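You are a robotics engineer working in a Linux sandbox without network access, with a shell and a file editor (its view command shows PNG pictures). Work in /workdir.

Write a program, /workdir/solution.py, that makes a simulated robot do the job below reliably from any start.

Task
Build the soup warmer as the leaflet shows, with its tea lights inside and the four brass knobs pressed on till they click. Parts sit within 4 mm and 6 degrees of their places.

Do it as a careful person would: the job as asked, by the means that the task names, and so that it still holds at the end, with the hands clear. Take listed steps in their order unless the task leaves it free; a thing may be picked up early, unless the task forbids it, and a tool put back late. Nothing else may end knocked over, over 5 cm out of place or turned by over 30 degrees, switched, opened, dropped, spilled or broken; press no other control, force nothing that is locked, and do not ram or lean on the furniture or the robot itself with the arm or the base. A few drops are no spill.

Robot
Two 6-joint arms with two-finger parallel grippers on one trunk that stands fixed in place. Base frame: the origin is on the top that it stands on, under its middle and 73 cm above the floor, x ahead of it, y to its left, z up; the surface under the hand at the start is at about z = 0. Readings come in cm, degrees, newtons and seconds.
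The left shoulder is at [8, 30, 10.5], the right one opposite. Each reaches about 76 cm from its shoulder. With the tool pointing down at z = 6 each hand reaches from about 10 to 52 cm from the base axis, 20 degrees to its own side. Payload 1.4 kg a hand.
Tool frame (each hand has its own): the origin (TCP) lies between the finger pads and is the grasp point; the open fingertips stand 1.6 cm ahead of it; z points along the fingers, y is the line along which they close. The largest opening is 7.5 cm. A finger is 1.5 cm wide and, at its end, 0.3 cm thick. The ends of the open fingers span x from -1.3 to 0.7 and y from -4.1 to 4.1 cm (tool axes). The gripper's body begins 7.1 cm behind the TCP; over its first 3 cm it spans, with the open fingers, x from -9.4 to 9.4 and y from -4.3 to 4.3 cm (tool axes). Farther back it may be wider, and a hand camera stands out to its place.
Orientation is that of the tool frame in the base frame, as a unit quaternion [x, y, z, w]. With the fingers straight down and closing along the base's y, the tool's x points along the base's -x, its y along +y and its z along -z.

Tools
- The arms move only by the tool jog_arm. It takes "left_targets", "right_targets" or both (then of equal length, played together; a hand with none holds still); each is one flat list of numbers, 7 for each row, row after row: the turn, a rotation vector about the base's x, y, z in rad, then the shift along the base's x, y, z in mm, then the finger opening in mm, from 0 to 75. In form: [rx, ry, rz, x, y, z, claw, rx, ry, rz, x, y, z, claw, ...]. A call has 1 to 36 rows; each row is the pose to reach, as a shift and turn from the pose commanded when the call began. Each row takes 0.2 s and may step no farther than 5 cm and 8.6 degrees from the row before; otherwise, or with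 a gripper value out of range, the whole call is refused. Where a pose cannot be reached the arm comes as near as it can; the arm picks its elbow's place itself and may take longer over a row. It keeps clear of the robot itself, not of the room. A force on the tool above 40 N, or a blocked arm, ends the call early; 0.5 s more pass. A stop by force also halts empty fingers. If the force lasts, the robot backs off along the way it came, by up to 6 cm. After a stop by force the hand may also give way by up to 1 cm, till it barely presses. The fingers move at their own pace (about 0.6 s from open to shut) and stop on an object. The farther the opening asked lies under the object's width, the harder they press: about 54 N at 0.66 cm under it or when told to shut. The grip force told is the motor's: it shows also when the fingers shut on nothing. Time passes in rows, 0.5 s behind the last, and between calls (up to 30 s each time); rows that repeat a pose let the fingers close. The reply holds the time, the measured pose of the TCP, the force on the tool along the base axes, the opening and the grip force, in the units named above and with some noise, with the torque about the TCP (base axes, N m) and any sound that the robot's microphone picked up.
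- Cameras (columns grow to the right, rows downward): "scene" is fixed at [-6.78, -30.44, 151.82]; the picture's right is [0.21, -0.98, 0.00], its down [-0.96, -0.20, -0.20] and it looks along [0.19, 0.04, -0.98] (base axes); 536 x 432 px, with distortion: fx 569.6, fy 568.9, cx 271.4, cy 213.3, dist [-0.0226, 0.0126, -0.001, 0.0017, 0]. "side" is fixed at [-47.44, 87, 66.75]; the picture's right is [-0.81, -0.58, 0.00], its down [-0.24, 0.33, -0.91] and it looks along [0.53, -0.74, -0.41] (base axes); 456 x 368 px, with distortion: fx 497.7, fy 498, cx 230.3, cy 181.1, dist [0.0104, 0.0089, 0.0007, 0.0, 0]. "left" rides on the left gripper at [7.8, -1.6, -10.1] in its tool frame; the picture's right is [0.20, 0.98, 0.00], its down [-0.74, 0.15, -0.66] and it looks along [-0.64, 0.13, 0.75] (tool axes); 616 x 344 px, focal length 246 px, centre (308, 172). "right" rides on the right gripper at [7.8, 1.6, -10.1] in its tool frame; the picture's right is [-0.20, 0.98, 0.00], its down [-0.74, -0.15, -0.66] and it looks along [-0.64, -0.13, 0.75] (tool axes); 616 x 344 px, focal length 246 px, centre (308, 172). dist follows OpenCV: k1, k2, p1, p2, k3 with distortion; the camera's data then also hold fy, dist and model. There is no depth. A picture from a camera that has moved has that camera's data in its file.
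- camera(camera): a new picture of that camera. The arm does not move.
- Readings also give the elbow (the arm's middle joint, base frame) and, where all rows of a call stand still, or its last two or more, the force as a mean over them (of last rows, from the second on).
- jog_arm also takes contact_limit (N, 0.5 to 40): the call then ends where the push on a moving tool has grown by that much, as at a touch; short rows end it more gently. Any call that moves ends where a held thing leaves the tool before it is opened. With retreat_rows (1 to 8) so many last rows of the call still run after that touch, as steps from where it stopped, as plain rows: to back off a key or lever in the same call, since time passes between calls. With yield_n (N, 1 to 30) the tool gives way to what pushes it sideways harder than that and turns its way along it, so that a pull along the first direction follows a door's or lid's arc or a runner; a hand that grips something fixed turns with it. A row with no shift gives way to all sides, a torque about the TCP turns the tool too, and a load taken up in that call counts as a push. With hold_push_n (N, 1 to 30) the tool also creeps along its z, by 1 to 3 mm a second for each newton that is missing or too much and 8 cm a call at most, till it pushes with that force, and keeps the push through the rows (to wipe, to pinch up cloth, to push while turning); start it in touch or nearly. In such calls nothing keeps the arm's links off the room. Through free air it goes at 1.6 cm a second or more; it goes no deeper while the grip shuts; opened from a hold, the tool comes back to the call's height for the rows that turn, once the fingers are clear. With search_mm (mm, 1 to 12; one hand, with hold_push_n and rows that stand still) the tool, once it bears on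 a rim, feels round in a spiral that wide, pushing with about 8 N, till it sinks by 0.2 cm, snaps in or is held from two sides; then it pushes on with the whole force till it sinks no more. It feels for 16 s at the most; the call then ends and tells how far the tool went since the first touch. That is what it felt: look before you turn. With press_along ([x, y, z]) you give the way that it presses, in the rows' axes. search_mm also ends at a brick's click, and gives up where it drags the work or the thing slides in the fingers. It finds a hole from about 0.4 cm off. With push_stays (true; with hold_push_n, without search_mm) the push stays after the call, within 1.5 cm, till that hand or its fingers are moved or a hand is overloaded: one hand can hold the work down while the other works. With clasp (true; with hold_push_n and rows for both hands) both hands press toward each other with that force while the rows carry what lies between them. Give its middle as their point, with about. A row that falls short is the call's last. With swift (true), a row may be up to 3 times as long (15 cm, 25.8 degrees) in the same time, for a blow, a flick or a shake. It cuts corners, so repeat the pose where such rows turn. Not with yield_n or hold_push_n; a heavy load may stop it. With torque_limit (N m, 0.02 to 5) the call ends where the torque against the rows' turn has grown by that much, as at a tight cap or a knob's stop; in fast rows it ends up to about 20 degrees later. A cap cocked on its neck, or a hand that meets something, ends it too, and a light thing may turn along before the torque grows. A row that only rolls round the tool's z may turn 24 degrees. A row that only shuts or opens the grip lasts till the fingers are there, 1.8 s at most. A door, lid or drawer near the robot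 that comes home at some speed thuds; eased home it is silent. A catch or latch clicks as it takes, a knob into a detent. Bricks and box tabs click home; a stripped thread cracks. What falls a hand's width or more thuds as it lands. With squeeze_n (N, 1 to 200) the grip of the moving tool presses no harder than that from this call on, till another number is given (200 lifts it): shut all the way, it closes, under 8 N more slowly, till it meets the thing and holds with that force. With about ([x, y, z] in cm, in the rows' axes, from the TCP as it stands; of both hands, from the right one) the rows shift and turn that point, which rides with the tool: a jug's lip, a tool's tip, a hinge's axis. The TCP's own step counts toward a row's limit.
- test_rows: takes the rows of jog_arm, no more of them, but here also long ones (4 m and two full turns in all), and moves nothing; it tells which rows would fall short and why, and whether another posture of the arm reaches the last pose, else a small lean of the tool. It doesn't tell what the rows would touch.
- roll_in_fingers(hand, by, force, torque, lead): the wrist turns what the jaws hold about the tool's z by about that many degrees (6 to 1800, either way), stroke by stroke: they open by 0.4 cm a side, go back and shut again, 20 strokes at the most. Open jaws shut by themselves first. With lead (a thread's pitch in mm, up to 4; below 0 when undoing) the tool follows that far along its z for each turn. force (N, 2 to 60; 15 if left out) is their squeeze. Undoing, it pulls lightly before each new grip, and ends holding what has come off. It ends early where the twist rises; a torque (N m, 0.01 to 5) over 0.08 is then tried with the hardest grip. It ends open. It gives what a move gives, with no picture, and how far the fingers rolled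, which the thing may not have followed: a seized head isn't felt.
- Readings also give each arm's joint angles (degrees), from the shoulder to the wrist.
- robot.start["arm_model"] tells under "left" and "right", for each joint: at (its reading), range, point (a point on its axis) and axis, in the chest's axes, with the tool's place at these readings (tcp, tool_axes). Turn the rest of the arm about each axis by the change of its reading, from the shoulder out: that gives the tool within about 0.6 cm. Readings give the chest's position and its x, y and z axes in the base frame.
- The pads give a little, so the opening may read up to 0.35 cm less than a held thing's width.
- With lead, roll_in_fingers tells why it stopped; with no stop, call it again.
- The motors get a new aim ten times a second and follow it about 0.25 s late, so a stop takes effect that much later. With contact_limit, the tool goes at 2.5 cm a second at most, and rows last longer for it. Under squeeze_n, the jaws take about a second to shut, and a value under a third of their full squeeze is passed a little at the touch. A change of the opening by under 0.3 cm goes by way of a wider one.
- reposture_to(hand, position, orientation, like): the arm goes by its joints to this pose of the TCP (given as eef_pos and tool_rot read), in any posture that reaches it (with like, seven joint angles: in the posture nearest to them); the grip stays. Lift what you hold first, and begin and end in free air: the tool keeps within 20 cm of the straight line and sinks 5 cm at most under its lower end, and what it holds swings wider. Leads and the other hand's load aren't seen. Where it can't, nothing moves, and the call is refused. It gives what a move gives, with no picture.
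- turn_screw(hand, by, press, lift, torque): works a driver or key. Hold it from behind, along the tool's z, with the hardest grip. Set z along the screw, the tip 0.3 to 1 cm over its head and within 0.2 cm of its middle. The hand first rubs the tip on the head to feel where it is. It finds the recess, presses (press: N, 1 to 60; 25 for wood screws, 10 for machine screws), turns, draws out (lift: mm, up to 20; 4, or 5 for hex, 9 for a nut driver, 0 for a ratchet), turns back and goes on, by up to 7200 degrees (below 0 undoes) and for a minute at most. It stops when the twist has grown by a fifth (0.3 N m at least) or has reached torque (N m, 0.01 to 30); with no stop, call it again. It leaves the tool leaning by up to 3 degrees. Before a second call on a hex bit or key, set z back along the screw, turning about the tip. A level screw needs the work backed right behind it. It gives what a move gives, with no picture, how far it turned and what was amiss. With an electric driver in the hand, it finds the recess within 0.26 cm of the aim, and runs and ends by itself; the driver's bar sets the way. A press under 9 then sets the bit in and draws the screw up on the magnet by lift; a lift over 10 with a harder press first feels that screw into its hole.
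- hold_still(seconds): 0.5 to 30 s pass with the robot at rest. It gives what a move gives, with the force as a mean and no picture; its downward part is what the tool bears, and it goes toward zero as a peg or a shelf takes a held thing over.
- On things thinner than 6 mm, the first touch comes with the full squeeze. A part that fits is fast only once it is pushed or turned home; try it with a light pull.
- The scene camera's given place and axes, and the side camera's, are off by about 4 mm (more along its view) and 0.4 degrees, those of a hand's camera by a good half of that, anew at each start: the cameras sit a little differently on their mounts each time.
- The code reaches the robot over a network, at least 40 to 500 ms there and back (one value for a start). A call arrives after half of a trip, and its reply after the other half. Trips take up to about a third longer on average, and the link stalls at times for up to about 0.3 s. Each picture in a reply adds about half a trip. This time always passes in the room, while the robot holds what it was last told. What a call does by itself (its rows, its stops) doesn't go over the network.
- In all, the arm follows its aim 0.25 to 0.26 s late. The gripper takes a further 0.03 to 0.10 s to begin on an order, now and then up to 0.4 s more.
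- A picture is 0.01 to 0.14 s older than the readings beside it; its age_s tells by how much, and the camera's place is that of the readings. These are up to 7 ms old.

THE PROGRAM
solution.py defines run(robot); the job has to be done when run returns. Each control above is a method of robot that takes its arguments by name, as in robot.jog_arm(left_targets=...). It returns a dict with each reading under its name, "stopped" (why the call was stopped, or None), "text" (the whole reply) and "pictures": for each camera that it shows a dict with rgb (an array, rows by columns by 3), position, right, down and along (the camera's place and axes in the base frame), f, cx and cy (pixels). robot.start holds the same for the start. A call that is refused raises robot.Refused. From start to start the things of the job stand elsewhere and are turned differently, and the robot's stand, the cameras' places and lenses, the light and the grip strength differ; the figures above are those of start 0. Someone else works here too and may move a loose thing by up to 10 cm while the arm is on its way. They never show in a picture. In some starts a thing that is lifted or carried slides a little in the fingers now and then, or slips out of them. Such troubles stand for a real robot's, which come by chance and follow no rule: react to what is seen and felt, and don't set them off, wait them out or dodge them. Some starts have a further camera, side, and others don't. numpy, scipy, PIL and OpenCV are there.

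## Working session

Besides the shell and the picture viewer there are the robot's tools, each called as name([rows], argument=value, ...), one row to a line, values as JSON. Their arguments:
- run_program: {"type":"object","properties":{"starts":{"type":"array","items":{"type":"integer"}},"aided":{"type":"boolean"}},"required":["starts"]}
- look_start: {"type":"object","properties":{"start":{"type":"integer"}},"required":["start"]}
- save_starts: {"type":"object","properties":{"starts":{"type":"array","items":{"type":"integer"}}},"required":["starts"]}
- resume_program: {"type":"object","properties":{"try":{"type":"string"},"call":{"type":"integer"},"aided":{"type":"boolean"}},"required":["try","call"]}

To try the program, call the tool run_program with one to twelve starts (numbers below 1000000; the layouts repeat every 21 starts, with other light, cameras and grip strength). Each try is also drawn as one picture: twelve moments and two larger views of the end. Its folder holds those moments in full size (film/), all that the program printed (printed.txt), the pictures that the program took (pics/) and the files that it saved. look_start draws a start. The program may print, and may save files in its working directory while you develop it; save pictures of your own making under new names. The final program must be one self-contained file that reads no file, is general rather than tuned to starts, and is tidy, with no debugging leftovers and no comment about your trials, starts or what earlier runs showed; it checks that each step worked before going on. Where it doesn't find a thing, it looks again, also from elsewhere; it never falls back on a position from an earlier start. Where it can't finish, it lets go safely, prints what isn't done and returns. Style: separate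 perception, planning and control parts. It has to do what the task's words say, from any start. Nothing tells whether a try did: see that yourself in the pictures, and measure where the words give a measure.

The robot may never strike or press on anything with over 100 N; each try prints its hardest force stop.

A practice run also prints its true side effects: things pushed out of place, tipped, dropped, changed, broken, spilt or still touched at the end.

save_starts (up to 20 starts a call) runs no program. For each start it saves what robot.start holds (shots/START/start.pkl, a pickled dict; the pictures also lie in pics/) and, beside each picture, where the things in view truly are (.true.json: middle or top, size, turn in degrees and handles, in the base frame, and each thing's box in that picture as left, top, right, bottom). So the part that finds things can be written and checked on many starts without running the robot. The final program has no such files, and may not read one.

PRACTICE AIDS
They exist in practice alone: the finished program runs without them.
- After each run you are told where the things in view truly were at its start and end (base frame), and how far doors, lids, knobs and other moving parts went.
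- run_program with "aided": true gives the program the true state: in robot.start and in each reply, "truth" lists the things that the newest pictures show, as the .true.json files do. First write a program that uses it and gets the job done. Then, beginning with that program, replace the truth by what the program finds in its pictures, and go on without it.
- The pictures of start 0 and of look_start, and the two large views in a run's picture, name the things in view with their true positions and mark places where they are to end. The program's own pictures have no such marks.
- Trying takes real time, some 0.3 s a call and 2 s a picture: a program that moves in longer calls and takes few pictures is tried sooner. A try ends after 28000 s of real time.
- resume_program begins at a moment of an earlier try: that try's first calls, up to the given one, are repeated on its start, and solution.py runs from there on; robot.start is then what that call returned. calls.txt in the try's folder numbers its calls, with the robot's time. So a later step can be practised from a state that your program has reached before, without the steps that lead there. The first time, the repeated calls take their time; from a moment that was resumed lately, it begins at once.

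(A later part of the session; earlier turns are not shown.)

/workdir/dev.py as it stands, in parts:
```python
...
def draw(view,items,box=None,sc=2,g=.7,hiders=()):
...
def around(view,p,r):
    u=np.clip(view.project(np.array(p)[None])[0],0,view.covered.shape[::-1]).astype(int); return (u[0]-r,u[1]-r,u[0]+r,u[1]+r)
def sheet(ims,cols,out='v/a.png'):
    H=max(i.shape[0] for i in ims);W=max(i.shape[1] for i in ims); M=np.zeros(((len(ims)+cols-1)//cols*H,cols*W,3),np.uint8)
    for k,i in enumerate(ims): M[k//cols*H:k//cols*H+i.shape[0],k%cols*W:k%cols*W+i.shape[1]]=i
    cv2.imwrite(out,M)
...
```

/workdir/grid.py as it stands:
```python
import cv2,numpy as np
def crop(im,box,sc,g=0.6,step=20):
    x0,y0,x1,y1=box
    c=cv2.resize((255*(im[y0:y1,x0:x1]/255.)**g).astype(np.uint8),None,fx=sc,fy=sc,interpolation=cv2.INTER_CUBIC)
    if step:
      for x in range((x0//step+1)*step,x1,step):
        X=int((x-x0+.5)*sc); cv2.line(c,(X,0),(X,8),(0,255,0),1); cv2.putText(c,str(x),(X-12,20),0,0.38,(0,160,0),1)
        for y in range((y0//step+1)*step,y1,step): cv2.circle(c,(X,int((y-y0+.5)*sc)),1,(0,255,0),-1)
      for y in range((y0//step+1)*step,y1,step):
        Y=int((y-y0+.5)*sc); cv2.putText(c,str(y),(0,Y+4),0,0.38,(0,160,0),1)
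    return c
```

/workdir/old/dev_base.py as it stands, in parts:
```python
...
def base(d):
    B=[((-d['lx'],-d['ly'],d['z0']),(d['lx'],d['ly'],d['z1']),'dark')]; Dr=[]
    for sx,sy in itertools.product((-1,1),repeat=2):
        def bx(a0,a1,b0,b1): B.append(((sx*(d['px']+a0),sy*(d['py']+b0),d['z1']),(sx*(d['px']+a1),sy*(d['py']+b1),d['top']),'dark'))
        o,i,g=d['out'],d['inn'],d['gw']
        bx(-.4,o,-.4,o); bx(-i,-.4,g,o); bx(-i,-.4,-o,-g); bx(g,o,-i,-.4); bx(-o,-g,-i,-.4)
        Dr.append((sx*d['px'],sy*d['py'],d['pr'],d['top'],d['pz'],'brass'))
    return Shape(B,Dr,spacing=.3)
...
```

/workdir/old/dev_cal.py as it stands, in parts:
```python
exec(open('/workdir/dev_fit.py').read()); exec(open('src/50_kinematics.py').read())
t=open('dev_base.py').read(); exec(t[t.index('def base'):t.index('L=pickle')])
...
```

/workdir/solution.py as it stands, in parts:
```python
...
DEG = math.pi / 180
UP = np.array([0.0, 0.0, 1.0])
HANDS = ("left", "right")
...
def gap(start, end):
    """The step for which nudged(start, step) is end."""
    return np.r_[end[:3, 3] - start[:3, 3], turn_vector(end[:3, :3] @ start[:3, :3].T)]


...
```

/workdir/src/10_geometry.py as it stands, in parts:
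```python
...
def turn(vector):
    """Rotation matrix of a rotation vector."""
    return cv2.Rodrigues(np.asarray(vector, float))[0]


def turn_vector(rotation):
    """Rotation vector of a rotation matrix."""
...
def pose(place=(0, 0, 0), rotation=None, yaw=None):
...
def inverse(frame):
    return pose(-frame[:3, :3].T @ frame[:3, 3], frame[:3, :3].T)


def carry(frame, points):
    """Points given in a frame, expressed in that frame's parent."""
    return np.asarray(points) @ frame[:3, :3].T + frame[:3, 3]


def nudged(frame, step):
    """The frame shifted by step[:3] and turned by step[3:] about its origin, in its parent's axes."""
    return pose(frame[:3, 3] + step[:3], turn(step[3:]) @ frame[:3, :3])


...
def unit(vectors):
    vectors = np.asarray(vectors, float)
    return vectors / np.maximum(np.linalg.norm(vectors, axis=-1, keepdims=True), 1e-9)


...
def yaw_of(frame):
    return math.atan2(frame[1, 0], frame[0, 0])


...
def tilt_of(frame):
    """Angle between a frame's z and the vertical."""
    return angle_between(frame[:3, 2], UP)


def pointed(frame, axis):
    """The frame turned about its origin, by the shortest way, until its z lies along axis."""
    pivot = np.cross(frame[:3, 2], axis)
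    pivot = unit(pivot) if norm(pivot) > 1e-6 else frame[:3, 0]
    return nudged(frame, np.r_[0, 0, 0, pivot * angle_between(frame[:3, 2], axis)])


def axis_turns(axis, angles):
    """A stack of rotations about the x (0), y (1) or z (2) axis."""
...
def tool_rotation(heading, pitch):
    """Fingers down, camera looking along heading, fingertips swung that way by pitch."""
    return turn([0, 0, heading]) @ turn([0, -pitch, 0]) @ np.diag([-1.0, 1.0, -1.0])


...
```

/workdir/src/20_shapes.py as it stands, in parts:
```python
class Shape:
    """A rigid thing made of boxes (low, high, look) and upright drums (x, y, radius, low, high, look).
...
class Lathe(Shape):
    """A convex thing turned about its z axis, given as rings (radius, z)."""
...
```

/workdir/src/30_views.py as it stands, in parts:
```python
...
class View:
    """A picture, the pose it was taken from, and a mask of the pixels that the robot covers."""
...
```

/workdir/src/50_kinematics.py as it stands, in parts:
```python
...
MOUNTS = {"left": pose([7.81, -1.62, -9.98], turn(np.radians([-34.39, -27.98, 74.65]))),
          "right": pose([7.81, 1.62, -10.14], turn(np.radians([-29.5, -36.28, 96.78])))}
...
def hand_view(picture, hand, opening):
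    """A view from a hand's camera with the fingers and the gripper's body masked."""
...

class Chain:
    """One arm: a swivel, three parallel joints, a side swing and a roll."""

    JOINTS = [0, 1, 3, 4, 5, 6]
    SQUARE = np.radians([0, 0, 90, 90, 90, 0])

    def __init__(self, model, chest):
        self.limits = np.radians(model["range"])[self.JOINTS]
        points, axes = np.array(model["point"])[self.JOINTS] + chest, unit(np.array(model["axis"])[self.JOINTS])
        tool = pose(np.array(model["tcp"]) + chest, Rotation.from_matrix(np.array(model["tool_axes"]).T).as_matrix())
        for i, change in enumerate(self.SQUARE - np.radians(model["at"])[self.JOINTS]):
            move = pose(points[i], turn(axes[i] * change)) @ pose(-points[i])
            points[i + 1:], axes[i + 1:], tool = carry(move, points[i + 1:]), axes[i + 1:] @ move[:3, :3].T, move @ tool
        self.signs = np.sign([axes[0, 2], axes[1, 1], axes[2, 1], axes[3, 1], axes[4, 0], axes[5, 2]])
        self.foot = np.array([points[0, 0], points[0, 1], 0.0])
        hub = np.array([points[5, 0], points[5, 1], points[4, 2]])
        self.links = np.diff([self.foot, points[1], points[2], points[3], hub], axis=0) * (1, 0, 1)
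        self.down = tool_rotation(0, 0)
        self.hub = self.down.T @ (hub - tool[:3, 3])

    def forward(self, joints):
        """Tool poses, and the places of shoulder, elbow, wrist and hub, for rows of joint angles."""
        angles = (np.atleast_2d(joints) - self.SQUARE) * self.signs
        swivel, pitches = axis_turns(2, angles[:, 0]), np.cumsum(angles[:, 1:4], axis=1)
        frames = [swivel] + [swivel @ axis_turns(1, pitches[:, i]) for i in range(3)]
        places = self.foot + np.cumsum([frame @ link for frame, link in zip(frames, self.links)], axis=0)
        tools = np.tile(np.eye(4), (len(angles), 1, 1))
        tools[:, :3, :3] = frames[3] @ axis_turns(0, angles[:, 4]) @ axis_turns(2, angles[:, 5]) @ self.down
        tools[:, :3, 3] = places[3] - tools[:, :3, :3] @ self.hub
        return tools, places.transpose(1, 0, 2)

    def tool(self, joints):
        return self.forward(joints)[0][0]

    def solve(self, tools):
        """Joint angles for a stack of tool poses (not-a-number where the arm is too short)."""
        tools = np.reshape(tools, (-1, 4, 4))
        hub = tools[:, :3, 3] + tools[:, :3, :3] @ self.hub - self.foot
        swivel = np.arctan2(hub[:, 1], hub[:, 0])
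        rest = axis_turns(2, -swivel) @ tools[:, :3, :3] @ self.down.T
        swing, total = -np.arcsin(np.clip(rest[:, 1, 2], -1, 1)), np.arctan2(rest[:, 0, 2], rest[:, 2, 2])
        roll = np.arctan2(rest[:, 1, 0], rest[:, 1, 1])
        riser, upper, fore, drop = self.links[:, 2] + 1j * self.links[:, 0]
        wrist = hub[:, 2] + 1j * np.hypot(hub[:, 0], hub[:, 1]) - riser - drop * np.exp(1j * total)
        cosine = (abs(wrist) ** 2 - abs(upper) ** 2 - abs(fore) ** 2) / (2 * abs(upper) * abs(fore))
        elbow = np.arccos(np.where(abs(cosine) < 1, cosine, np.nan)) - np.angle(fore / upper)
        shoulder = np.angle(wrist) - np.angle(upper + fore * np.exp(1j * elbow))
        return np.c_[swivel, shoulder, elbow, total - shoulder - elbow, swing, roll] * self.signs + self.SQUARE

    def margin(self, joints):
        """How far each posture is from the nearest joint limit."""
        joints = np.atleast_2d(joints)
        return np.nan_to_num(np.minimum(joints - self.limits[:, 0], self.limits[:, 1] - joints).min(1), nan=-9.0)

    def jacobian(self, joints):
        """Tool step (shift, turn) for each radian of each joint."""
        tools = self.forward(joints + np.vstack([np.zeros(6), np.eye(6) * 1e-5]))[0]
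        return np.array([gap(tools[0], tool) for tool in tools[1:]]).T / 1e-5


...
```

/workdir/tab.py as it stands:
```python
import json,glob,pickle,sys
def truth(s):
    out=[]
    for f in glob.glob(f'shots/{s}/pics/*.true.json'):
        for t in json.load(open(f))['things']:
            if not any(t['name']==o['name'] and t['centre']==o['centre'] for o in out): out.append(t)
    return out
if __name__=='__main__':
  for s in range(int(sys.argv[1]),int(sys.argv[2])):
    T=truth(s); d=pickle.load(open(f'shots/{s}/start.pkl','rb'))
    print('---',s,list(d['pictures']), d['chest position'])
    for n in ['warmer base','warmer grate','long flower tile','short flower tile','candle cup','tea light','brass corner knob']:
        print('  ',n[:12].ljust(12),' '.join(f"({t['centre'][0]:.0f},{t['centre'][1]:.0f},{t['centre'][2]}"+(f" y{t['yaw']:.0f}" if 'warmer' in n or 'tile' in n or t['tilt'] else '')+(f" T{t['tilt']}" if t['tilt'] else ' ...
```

View /workdir/v/a.png

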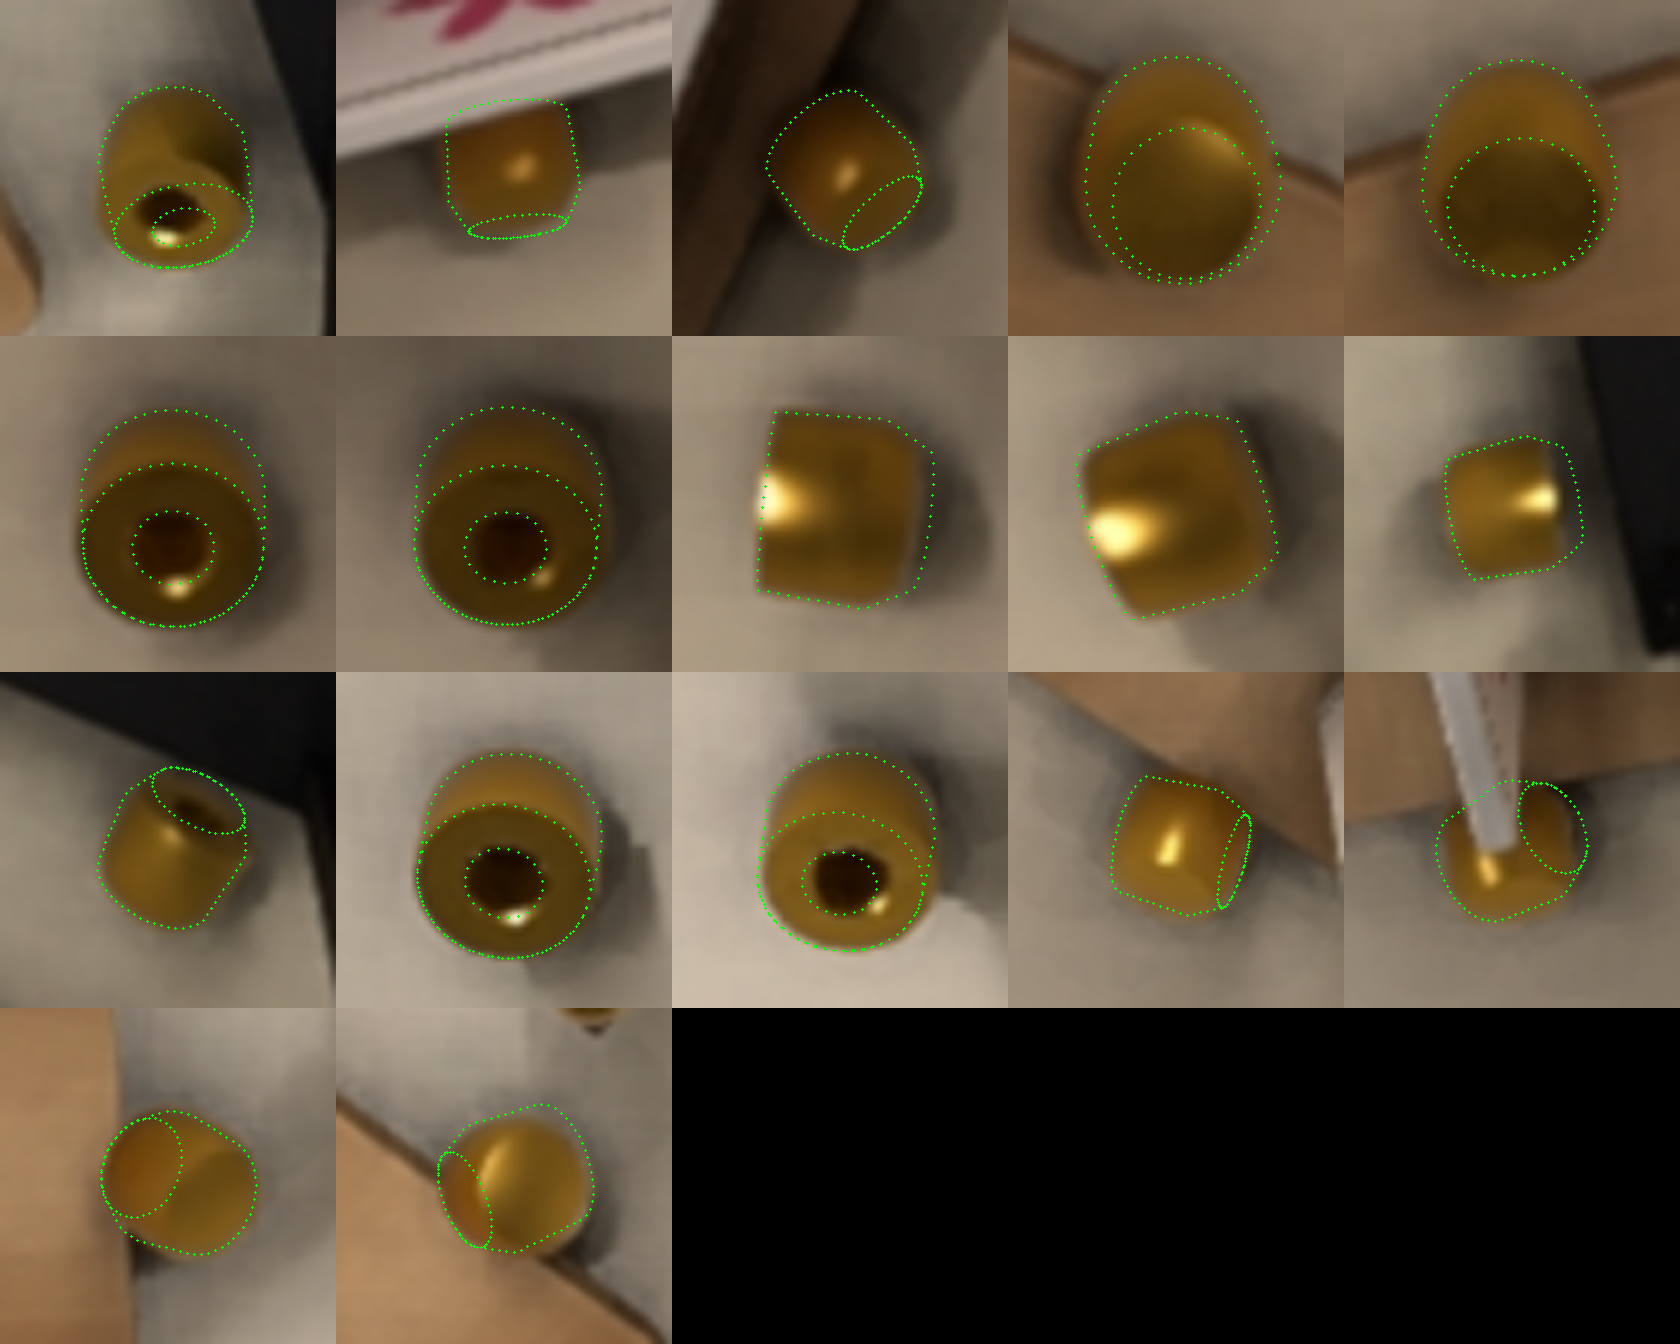

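```bash
cd /workdir && python3 - <<'E'
t=open('src/50_kinematics.py').read()
t=t[:t.index('class Chain:')]+'''class Chain:
    """One arm as its motors tell it: a swivel, three parallel joints, a side swing and a roll."""

    JOINTS = [0, 1, 3, 4, 5, 6]
    SQUARE = np.radians([0, 0, 90, 90, 90, 0])

    def __init__(self, model, chest):
        self.limits = np.radians(model["range"])[self.JOINTS]
        points, axes = np.array(model["point"])[self.JOINTS] + chest, unit(np.array(model["axis"])[self.JOINTS])
        tool = pose(np.array(model["tcp"]) + chest, Rotation.from_matrix(np.array(model["tool_axes"]).T).as_matrix())
        for i, change in enumerate(self.SQUARE - np.radians(model["at"])[self.JOINTS]):
            move = pose(points[i], turn(axes[i] * change)) @ pose(-points[i])
            points[i + 1:], axes[i + 1:], tool = carry(move, points[i + 1:]), axes[i + 1:] @ move[:3, :3].T, move @ tool
        self.signs = np.sign([axes[0, 2], axes[1, 1], axes[2, 1], axes[3, 1], axes[4, 0], axes[5, 2]])
        self.foot = np.array([points[0, 0], points[0, 1], 0.0])
        hub = np.array([points[5, 0], points[5, 1], points[4, 2]])
        self.links = np.diff([self.foot, points[1], points[2], points[3], hub], axis=0) * (1, 0, 1)
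        self.down = tool_rotation(0, 0)
        self.hub = self.down.T @ (hub - tool[:3, 3])

    def _frames(self, joints):
        angles = (np.atleast_2d(joints) - self.SQUARE) * self.signs
        swivel, pitches = axis_turns(2, angles[:, 0]), np.cumsum(angles[:, 1:4], axis=1)
        frames = [swivel] + [swivel @ axis_turns(1, pitches[:, i]) for i in range(3)]
        places = self.foot + np.cumsum([frame @ link for frame, link in zip(frames, self.links)], axis=0)
        tools = np.tile(np.eye(4), (len(angles), 1, 1))
        tools[:, :3, :3] = frames[3] @ axis_turns(0, angles[:, 4]) @ axis_turns(2, angles[:, 5]) @ self.down
        tools[:, :3, 3] = places[3] - tools[:, :3, :3] @ self.hub
        return tools, places, frames[3]

    def forward(self, joints):
        """Tool poses, and the places of shoulder, elbow, wrist and hub, for rows of joint angles."""
        tools, places, _ = self._frames(joints)
        return tools, places.transpose(1, 0, 2)

    def loads(self, joints):
        """Gravity's torque (N m) on each joint."""
        tools, places, wrist = self._frames(joints)
        centres = [(places[0] + places[1]) / 2, (places[1] + places[2]) / 2, places[3], tools[:, :3] @ (-4, 0, -11, 1)]
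        torques = np.zeros((len(tools), 6))
        for i, axis in enumerate((1, 1, 1, 0)):
            moment = sum(weight * (centre - places[i]) for weight, centre in zip((14, 10, 4.5, 10)[i:], centres[i:]))
            torques[:, i + 1] = (np.cross(UP, moment) * wrist[:, :, axis]).sum(1) / 100
        return torques * self.signs

    def solve(self, tools):
        """Joint angles for a stack of tool poses (not-a-number where the arm is too short)."""
        tools = np.reshape(tools, (-1, 4, 4))
        hub = tools[:, :3, 3] + tools[:, :3, :3] @ self.hub - self.foot
        swivel = np.arctan2(hub[:, 1], hub[:, 0])
        rest = axis_turns(2, -swivel) @ tools[:, :3, :3] @ self.down.T
        swing, total = -np.arcsin(np.clip(rest[:, 1, 2], -1, 1)), np.arctan2(rest[:, 0, 2], rest[:, 2, 2])
        roll = np.arctan2(rest[:, 1, 0], rest[:, 1, 1])
        riser, upper, fore, drop = self.links[:, 2] + 1j * self.links[:, 0]
        wrist = hub[:, 2] + 1j * np.hypot(hub[:, 0], hub[:, 1]) - riser - drop * np.exp(1j * total)
        cosine = (abs(wrist) ** 2 - abs(upper) ** 2 - abs(fore) ** 2) / (2 * abs(upper) * abs(fore))
        elbow = np.arccos(np.where(abs(cosine) < 1, cosine, np.nan)) - np.angle(fore / upper)
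        shoulder = np.angle(wrist) - np.angle(upper + fore * np.exp(1j * elbow))
        return np.c_[swivel, shoulder, elbow, total - shoulder - elbow, swing, roll] * self.signs + self.SQUARE

    def margin(self, joints):
        """How far each posture is from the nearest joint limit."""
        joints = np.atleast_2d(joints)
        return np.nan_to_num(np.minimum(joints - self.limits[:, 0], self.limits[:, 1] - joints).min(1), nan=-9.0)


class Limb:
    """One arm as it truly is: the chain with corrections learnt from its camera's sightings of the base.

    The corrections are the joints' offsets, their give under load, the camera's seat and the foot's place.
    """

    PRIOR = np.r_[np.radians([0] * 6 + [0, 0.07, 0.05, 0.5, 0.6, 0]), np.zeros(10), -0.6 * DEG]
    SPREAD = np.r_[np.radians([1, 1, 1.5, 2.5, 1.5, 2, 0.01, 0.05, 0.05, 0.2, 0.2, 0.01]),
                   [0.2] * 3, [0.3 * DEG] * 3, [1.5, 1.0, 0.4], [0.4 * DEG] * 2]
    JITTER = np.diag(np.r_[[0.04] * 3, [0.1 * DEG] * 3] ** 2)

    def __init__(self, hand, chain):
        self.hand, self.chain, self.sightings = hand, chain, []
        self.adopt(np.where(np.arange(len(self.PRIOR)) < 12, 0, self.PRIOR * 0))

    def adopt(self, values):
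        self.values, self.offsets, self.give = values, values[:6], values[6:12]
        self.mount = nudged(MOUNTS[self.hand], values[12:18])
        self.stand = pose(self.chain.foot + values[18:21], turn(np.r_[values[21:], 0])) @ pose(-self.chain.foot)

    def forward(self, joints):
        tools, places = self.chain.forward(joints + self.offsets + self.give * self.chain.loads(joints))
        return self.stand @ tools, carry(self.stand, places)

    def tool(self, joints):
        return self.forward(joints)[0][0]

    def solve(self, tools):
        joints = self.chain.solve(inverse(self.stand) @ tools) - self.offsets
        return joints - self.give * self.chain.loads(joints)

    def note(self, joints, camera, found):
        """Keeps a fit of the base that was made with the camera taken to be at that pose."""
        scatter = np.linalg.inv(found.information + np.eye(6) * 1e-3) * 4 + self.JITTER
        self.sightings.append((joints, inverse(camera) @ found.frame, np.linalg.cholesky(np.linalg.inv(scatter)).T))

    def misfits(self, base):
        if not self.sightings:
            return np.zeros(0)
        joints, seen, weights = map(np.array, zip(*self.sightings))
        frames = self.forward(joints)[0] @ self.mount @ seen
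        return np.ravel([weight @ gap(base, frame) for weight, frame in zip(weights, frames)])


def calibrate(limbs, base):
    """Fits the arms' corrections and the base's place on the table to all sightings; gives that place."""
    spread = np.r_[np.tile(Limb.SPREAD, len(limbs)), 0.4, 0.4, 2 * DEG]
    values = prior = np.r_[np.tile(Limb.PRIOR, len(limbs)), base[:2, 3], yaw_of(base)]

    def misfits(trial):
        for limb, share in zip(limbs, np.split(trial[:-3], len(limbs))):
            limb.adopt(share)
        return np.concatenate([limb.misfits(pose((*trial[-3:-1], 0), yaw=trial[-1])) for limb in limbs])

    for _ in range(3):
        errors = misfits(values)
        slopes = np.transpose([misfits(values + step * 0.01) - errors for step in np.diag(spread)]) / 0.01
        step, drift = np.zeros(len(values)), (values - prior) / spread
        for scale in (100, 10, 4, 3):
            weighted = slopes.T / (1 + ((errors + slopes @ step) / scale) ** 2)
            step = -np.linalg.solve(weighted @ slopes + np.eye(len(values)), weighted @ errors + drift)
        values = values + step * spread
    misfits(values)
    return pose((*values[-3:-1], 0), yaw=values[-1])


'''
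t=t.replace("self.adopt(np.where(np.arange(len(self.PRIOR)) < 12, 0, self.PRIOR * 0))","self.adopt(np.zeros(len(self.PRIOR)))")
open('src/50_kinematics.py','w').write(t)
E
cat > t_cal.py <<'E'
exec(open('dev.py').read())
out={}; G=[]
for s in (1,8,7,4):
    st,L=pickle.load(open(f'runs/007_start{s}/log.pkl','rb')); b=[x for x in st['truth'] if x['name']=='warmer base'][0]; T=pose(b['centre'][:2]+[0],yaw=b['yaw']*DEG)
    ch={h:Chain(st['arm_model'][h],np.array([0,0,10.5])) for h in HANDS}; D=[]
    for l in L:
        if l.get('tag')!='base': continue
        h=list(l['pictures'])[0]; v=hand_view(l['pictures'][h],h,7.5); F=fit(BASE,T,[v],(3,3,3,10,10,10),30)
        D.append((ch[h].solve(v.frame@inverse(MOUNTS[h]))[0],v.frame,F,v))
    for sel in (D[1::4],D):
        c=Limb(h,ch[h])
        for d in sel: c.note(*d[:3])
        t=time.time(); B=calibrate([c],T); e=np.array([gap(B,c.tool(q)@c.mount@inverse(C)@F.frame) for q,C,F,v in D])
        x=c.values; print(s,len(sel),round(time.time()-t,1),'mm',np.sqrt((e[:,:3]**2).mean(0))*10,np.sqrt((e[:,3:]**2).mean(0))/DEG,'B',gap(T,B)[:2],'dq',x[:6]/DEG,'fl',x[7:11]/DEG,'m',x[12:15],'ft',x[18:21],x[21:]/DEG)
    q0=np.radians(np.delete(st['arm_model'][h]['at'],2)); print('   start err',gap(ch[h].forward(q0)[0][0],c.tool(q0))[:3], 'ik',abs(c.solve(c.tool(q0))[0]-q0).max()/DEG)
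    R={}
    for l in L:
        x=l.get('tag')
        if not isinstance(x,dict) or h not in l['pictures']: continue
        v=hand_view(l['pictures'][h],h,7.5); v.frame=c.tool(ch[h].solve(v.frame@inverse(MOUNTS[h]))[0])@c.mount
        R.setdefault(tuple(x['centre']),(x,[]))[1].append(v)
    G+=[(s,x,V) for x,V in R.values()]
pickle.dump(G,open('v/round.pkl','wb'))
E
python3 t_cal.py
cat > t_prof.py <<'E'
exec(open('dev.py').read())
G=pickle.load(open('v/round.pkl','rb'))
def knob(r0,r1,z1,r2,h,rh): return Lathe([(r0,-h),(r1,z1),(r2,h)],"brass",[(rh,-h,-1,"dark"),(r0,-h,-1,"any"),(r2,h,1,"any")],0.12)
x=np.array([1.0,1.08,.3,.82,.82,.45]); S=knob(*x); D=[]
for s,t,V in G:
    if len(V)<2: continue
    if t['tilt']==0: V=V[:2]
    p=np.array(t['centre'],float); p=fit(S,pose(p),V,(1,1,.5,20,20,1),12).frame[:3,3]
    Fs=[fit(S,pointed(pose(p),turn([0,0,az*DEG])@turn([0,t['tilt']*DEG,0])@UP),V,(.3,.3,.3,8,8,1),5) for az in range(0,360,20)]
    F=max(Fs,key=lambda f:f.support); print(s,t['centre'],t['tilt'],'->',F.frame[:3,3],round(tilt_of(F.frame)/DEG),np.array([b.support for b in Fs]))
    D.append([F.frame,V,t])
def score(x,keep=False):
    S=knob(*x); tot=0
    for d in D:
        F=fit(S,d[0],d[1],(.3,.3,.3,8,8,1),2); tot+=F.support
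        if keep: d[0]=F.frame
    return tot/len(D)
for step in (.06,.04,.03,.02,.02):
    for i in range(6):
        e=np.eye(6)[i]*step*(3 if i==2 else 1); a,b,c=score(x-e),score(x),score(x+e)
        x=x+e*(np.clip((a-c)/(2*(a-2*b+c)),-1,1) if a-2*b+c<0 else np.sign(c-a))
    print(x,score(x,True))
S=knob(*x); ims=[]
for T,V,t in D:
    print(t['centre'],t['tilt'],T[:3,3],round(tilt_of(T)/DEG)); ims+=[draw(v,[(S,T)],around(v,T[:3,3],26),5,1) for v in V[:3]]
sheet(ims,6)
E
python3 t_prof.py
```

```text
1 5 0.2 mm [0.54 0.54 0.31] [0.13 0.1  0.11] B [-0.02 -0.04] dq [-0.19 -0.03 -0.38  1.01 -0.37  2.24] fl [0.05 0.05 0.4  0.62] m [0.04 0.05 0.03] ft [0.35 0.26 0.  ] [ 0.18 -0.52]
1 18 0.3 mm [0.29 0.52 0.22] [0.12 0.09 0.1 ] B [-0.03 -0.03] dq [-0.16 -0.13  0.04  0.72 -0.38  2.23] fl [0.06 0.06 0.43 0.7 ] m [ 0.08  0.09 -0.06] ft [0.47 0.19 0.06] [ 0.09 -0.64]
   start err [-0.06 -0.01  0.17] ik 0.009522089184781075
8 5 0.2 mm [0.98 1.05 0.41] [0.1  0.07 0.14] B [-0.03 -0.01] dq [-0.13 -0.22  0.68 -0.09  0.34 -1.  ] fl [0.06 0.05 0.4  0.66] m [ 0.16  0.05 -0.13] ft [0.44 0.04 0.04] [ 0.03 -0.68]
8 18 0.2 mm [0.55 0.55 0.29] [0.08 0.07 0.12] B [-0.05 -0.04] dq [-0.07 -0.86  0.7   0.49  0.27 -1.02] fl [0.09 0.05 0.4  0.73] m [ 0.19  0.03 -0.23] ft [ 0.67  0.22 -0.24] [-0.05 -0.71]
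   start err [-0.03  0.03 -0.03] ik 0.010406479884394764
7 5 0.1 mm [0.57 0.68 0.46] [0.16 0.14 0.12] B [-0.02  0.02] dq [-0.15 -0.23  0.15 -0.1  -0.09  2.13] fl [0.07 0.05 0.5  0.65] m [ 0.34  0.25 -0.06] ft [ 0.26 -0.14 -0.05] [-0.06 -0.73]
7 18 0.2 mm [0.42 0.37 0.42] [0.12 0.11 0.12] B [-0.02  0.02] dq [-0.2  -0.32  0.13 -0.12 -0.25  2.03] fl [0.07 0.07 0.57 0.7 ] m [ 0.34  0.26 -0.21] ft [ 0.33 -0.12 -0.22] [-0.07 -0.81]
   start err [ 0.07  0.01 -0.09] ik 0.014672288310907862
4 5 0.2 mm [1.24 0.78 0.49] [0.14 0.18 0.15] B [-0.14  0.01] dq [-0.24 -0.1   0.85  4.14 -0.5  -0.59] fl [0.08 0.05 0.4  0.57] m [-0.03  0.06  0.15] ft [ 1.92 -0.09 -0.07] [-0.17 -0.84]
4 18 0.3 mm [0.74 0.54 0.43] [0.07 0.13 0.16] B [-0.15 -0.01] dq [-0.25 -0.47  0.36  4.79 -0.5  -0.98] fl [0.09 0.07 0.49 0.67] m [ 0.09 -0.02 -0.06] ft [ 2.16  0.05 -0.45] [-0.35 -0.71]
   start err [-0.23  0.04  0.02] ik 0.015248982498454813
8 [43.1, -34.4, 1.3] 32 -> [ 42.9  -34.43   1.45] 32 [0.39 0.38 0.29 0.29 0.29 0.3  0.27 0.28 0.31 0.3  0.26 0.26 0.27 0.29 0.31 0.32 0.33 0.39]
8 [14.2, -24.6, 1.8] 0 -> [ 14.09 -24.5    1.85] 1 [0.48 0.48 0.48 0.48 0.48 0.48 0.48 0.48 0.48 0.48 0.48 0.48 0.48 0.48 0.48 0.48 0.48 0.48]
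8 [20.0, -52.9, 0.9] 180 -> [ 19.86 -52.78   1.16] 179 [0.52 0.52 0.52 0.52 0.52 0.52 0.52 0.52 0.52 0.52 0.52 0.52 0.52 0.52 0.52 0.52 0.52 0.52]
8 [8.8, -43.3, 1.1] 87 -> [  8.81 -43.     1.36] 87 [0.73 0.72 0.24 0.34 0.38 0.4  0.29 0.61 0.63 0.64 0.51 0.21 0.27 0.29 0.24 0.22 0.65 0.66]
7 [34.2, -26.5, 1.1] 90 -> [ 34.09 -26.43   1.22] 88 [0.28 0.29 0.26 0.25 0.45 0.47 0.47 0.31 0.34 0.36 0.33 0.32 0.45 0.56 0.56 0.57 0.25 0.29]
4 [15.1, -53.4, 0.9] 180 -> [ 14.99 -53.36   1.23] 177 [0.61 0.61 0.61 0.61 0.61 0.61 0.61 0.61 0.61 0.61 0.61 0.61 0.61 0.61 0.61 0.61 0.61 0.61]
4 [32.3, -55.5, 1.3] 33 -> [ 32.18 -55.34   1.4 ] 33 [0.33 0.33 0.31 0.32 0.34 0.34 0.39 0.39 0.37 0.35 0.4  0.53 0.53 0.53 0.53 0.54 0.52 0.35]
4 [42.0, -25.5, 1.3] 32 -> [ 41.68 -25.52   1.4 ] 30 [0.32 0.44 0.49 0.5  0.5  0.49 0.48 0.46 0.37 0.36 0.4  0.48 0.45 0.45 0.36 0.36 0.33 0.34]
[1.06 1.09 0.39 0.88 0.81 0.44] 0.587147304620068
[1.05 1.09 0.33 0.89 0.82 0.44] 0.5896336907539257
[1.04 1.09 0.31 0.88 0.82 0.44] 0.5914286329179497
[1.04 1.09 0.31 0.88 0.82 0.45] 0.5883740172874456
[1.04 1.08 0.34 0.88 0.82 0.45] 0.5865510461995044
[43.1, -34.4, 1.3] 32 [ 42.92 -34.45   1.42] 34
[14.2, -24.6, 1.8] 0 [ 14.17 -24.54   1.69] 1
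[20.0, -52.9, 0.9] 180 [ 19.86 -52.77   1.15] 178
[8.8, -43.3, 1.1] 87 [  8.8  -43.06   1.26] 87
[34.2, -26.5, 1.1] 90 [ 34.15 -26.41   1.15] 89
[15.1, -53.4, 0.9] 180 [ 15.   -53.34   1.2 ] 179
[32.3, -55.5, 1.3] 33 [ 32.19 -55.34   1.37] 35
[42.0, -25.5, 1.3] 32 [ 41.72 -25.52   1.35] 32
```

View /workdir/v/a.png

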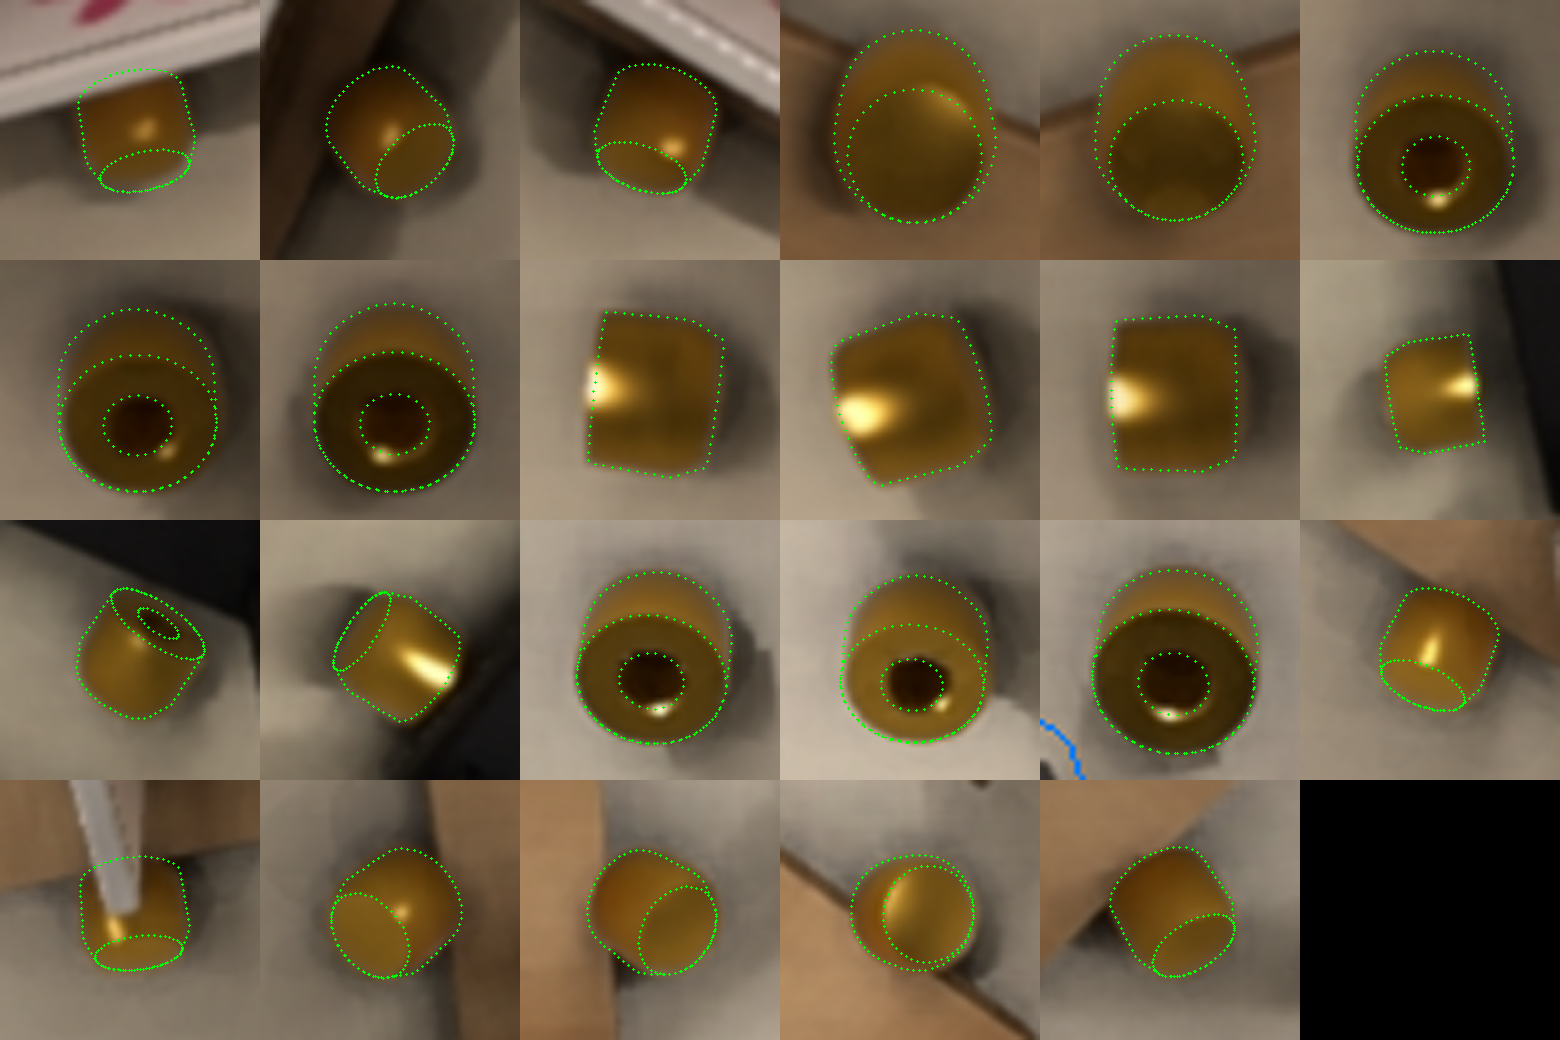

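```bash
cd /workdir && sed -i 's/^KNOB = .*/KNOB = Lathe([(1.04, -0.82), (1.08, 0.33), (0.88, 0.82)], "brass",\n             [(0.45, -0.82, -1, "dark"), (1.04, -0.82, -1, "any"), (0.88, 0.82, 1, "any")], 0.12)/' src/25_parts.py && cat > t_leaf.py <<'E'
exec(open('dev.py').read())
from tab import truth
LEAF=Shape([((0,-21,0),(.1,21,29.7),'white')],spacing=1.); BOARD=Shape([((-14,-14,0),(14,14,.9),'wood')],spacing=.7)
ims=[]
for s in (1,8,7,4):
    st,L=pickle.load(open(f'runs/007_start{s}/log.pkl','rb')); V=[View(L[0]['pictures']['scene']),View(st['pictures']['side'])]
    T=st['truth']; g=[t for t in T if 'grate' in t['name']][0]['centre']; tl=sorted(t['centre'] for t in T if 'long' in t['name'])[0]
    Bs=[fit(BOARD,pose([c[0]-6,c[1],0]),V[:1],(3,3,.01,.01,.01,5),12) for c in (g,tl)]
    G=pose([g[0]+9.5,(g[1]+tl[1])/2,0],turn([0,20*DEG,0])); F=fit(LEAF,G,V,(3,3,1,3,10,3),20)
    print(s,g,tl,[(b.frame[:2,3],round(yaw_of(b.frame)/DEG,1),round(b.support,2)) for b in Bs],F.frame[:3,3],turn_vector(F.frame[:3,:3])/DEG,F.support)
    ims+=[draw(v,[(LEAF,F.frame)]+[(BOARD,b.frame) for b in Bs],sc=1.5 if s<5 else 1.5) for v in V] if s in (8,4) else []
sheet(ims,2)
E
python3 t_leaf.py
```

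```text
1 [39.0, 50.5, 2.4] [38.8, -10.5, 3.7] [(array([33.77, 50.4 ]), 0.2, np.float64(0.67)), (array([ 33.96, -10.55]), 0.1, np.float64(0.55))] [46.87 24.12  0.88] [ 3.04 33.53  0.46] 0.3829714429762651
8 [34.0, 25.5, 2.4] [33.8, -35.5, 3.7] [(array([28.36, 24.79]), -0.5, np.float64(0.47)), (array([ 27.73, -36.04]), -0.7, np.float64(0.39))] [44.79 -4.89  1.74] [ 0.79 30.43  0.03] 0.6090045991397705
7 [34.0, 15.5, 2.4] [33.8, -45.5, 3.7] [(array([27.9 , 15.12]), 0.0, np.float64(0.71)), (array([ 27.92, -45.88]), 1.0, np.float64(0.43))] [ 43.26 -15.74   0.71] [ 0.8  26.16  0.28] 0.4820540137677502
4 [39.0, 20.5, 2.4] [38.8, -40.5, 3.7] [(array([33.02, 21.  ]), -0.2, np.float64(0.61)), (array([ 29.96, -39.71]), -0.1, np.float64(0.43))] [48.35 -9.47  0.17] [ 0.11 30.7  -0.29] 0.6598415964572193
```

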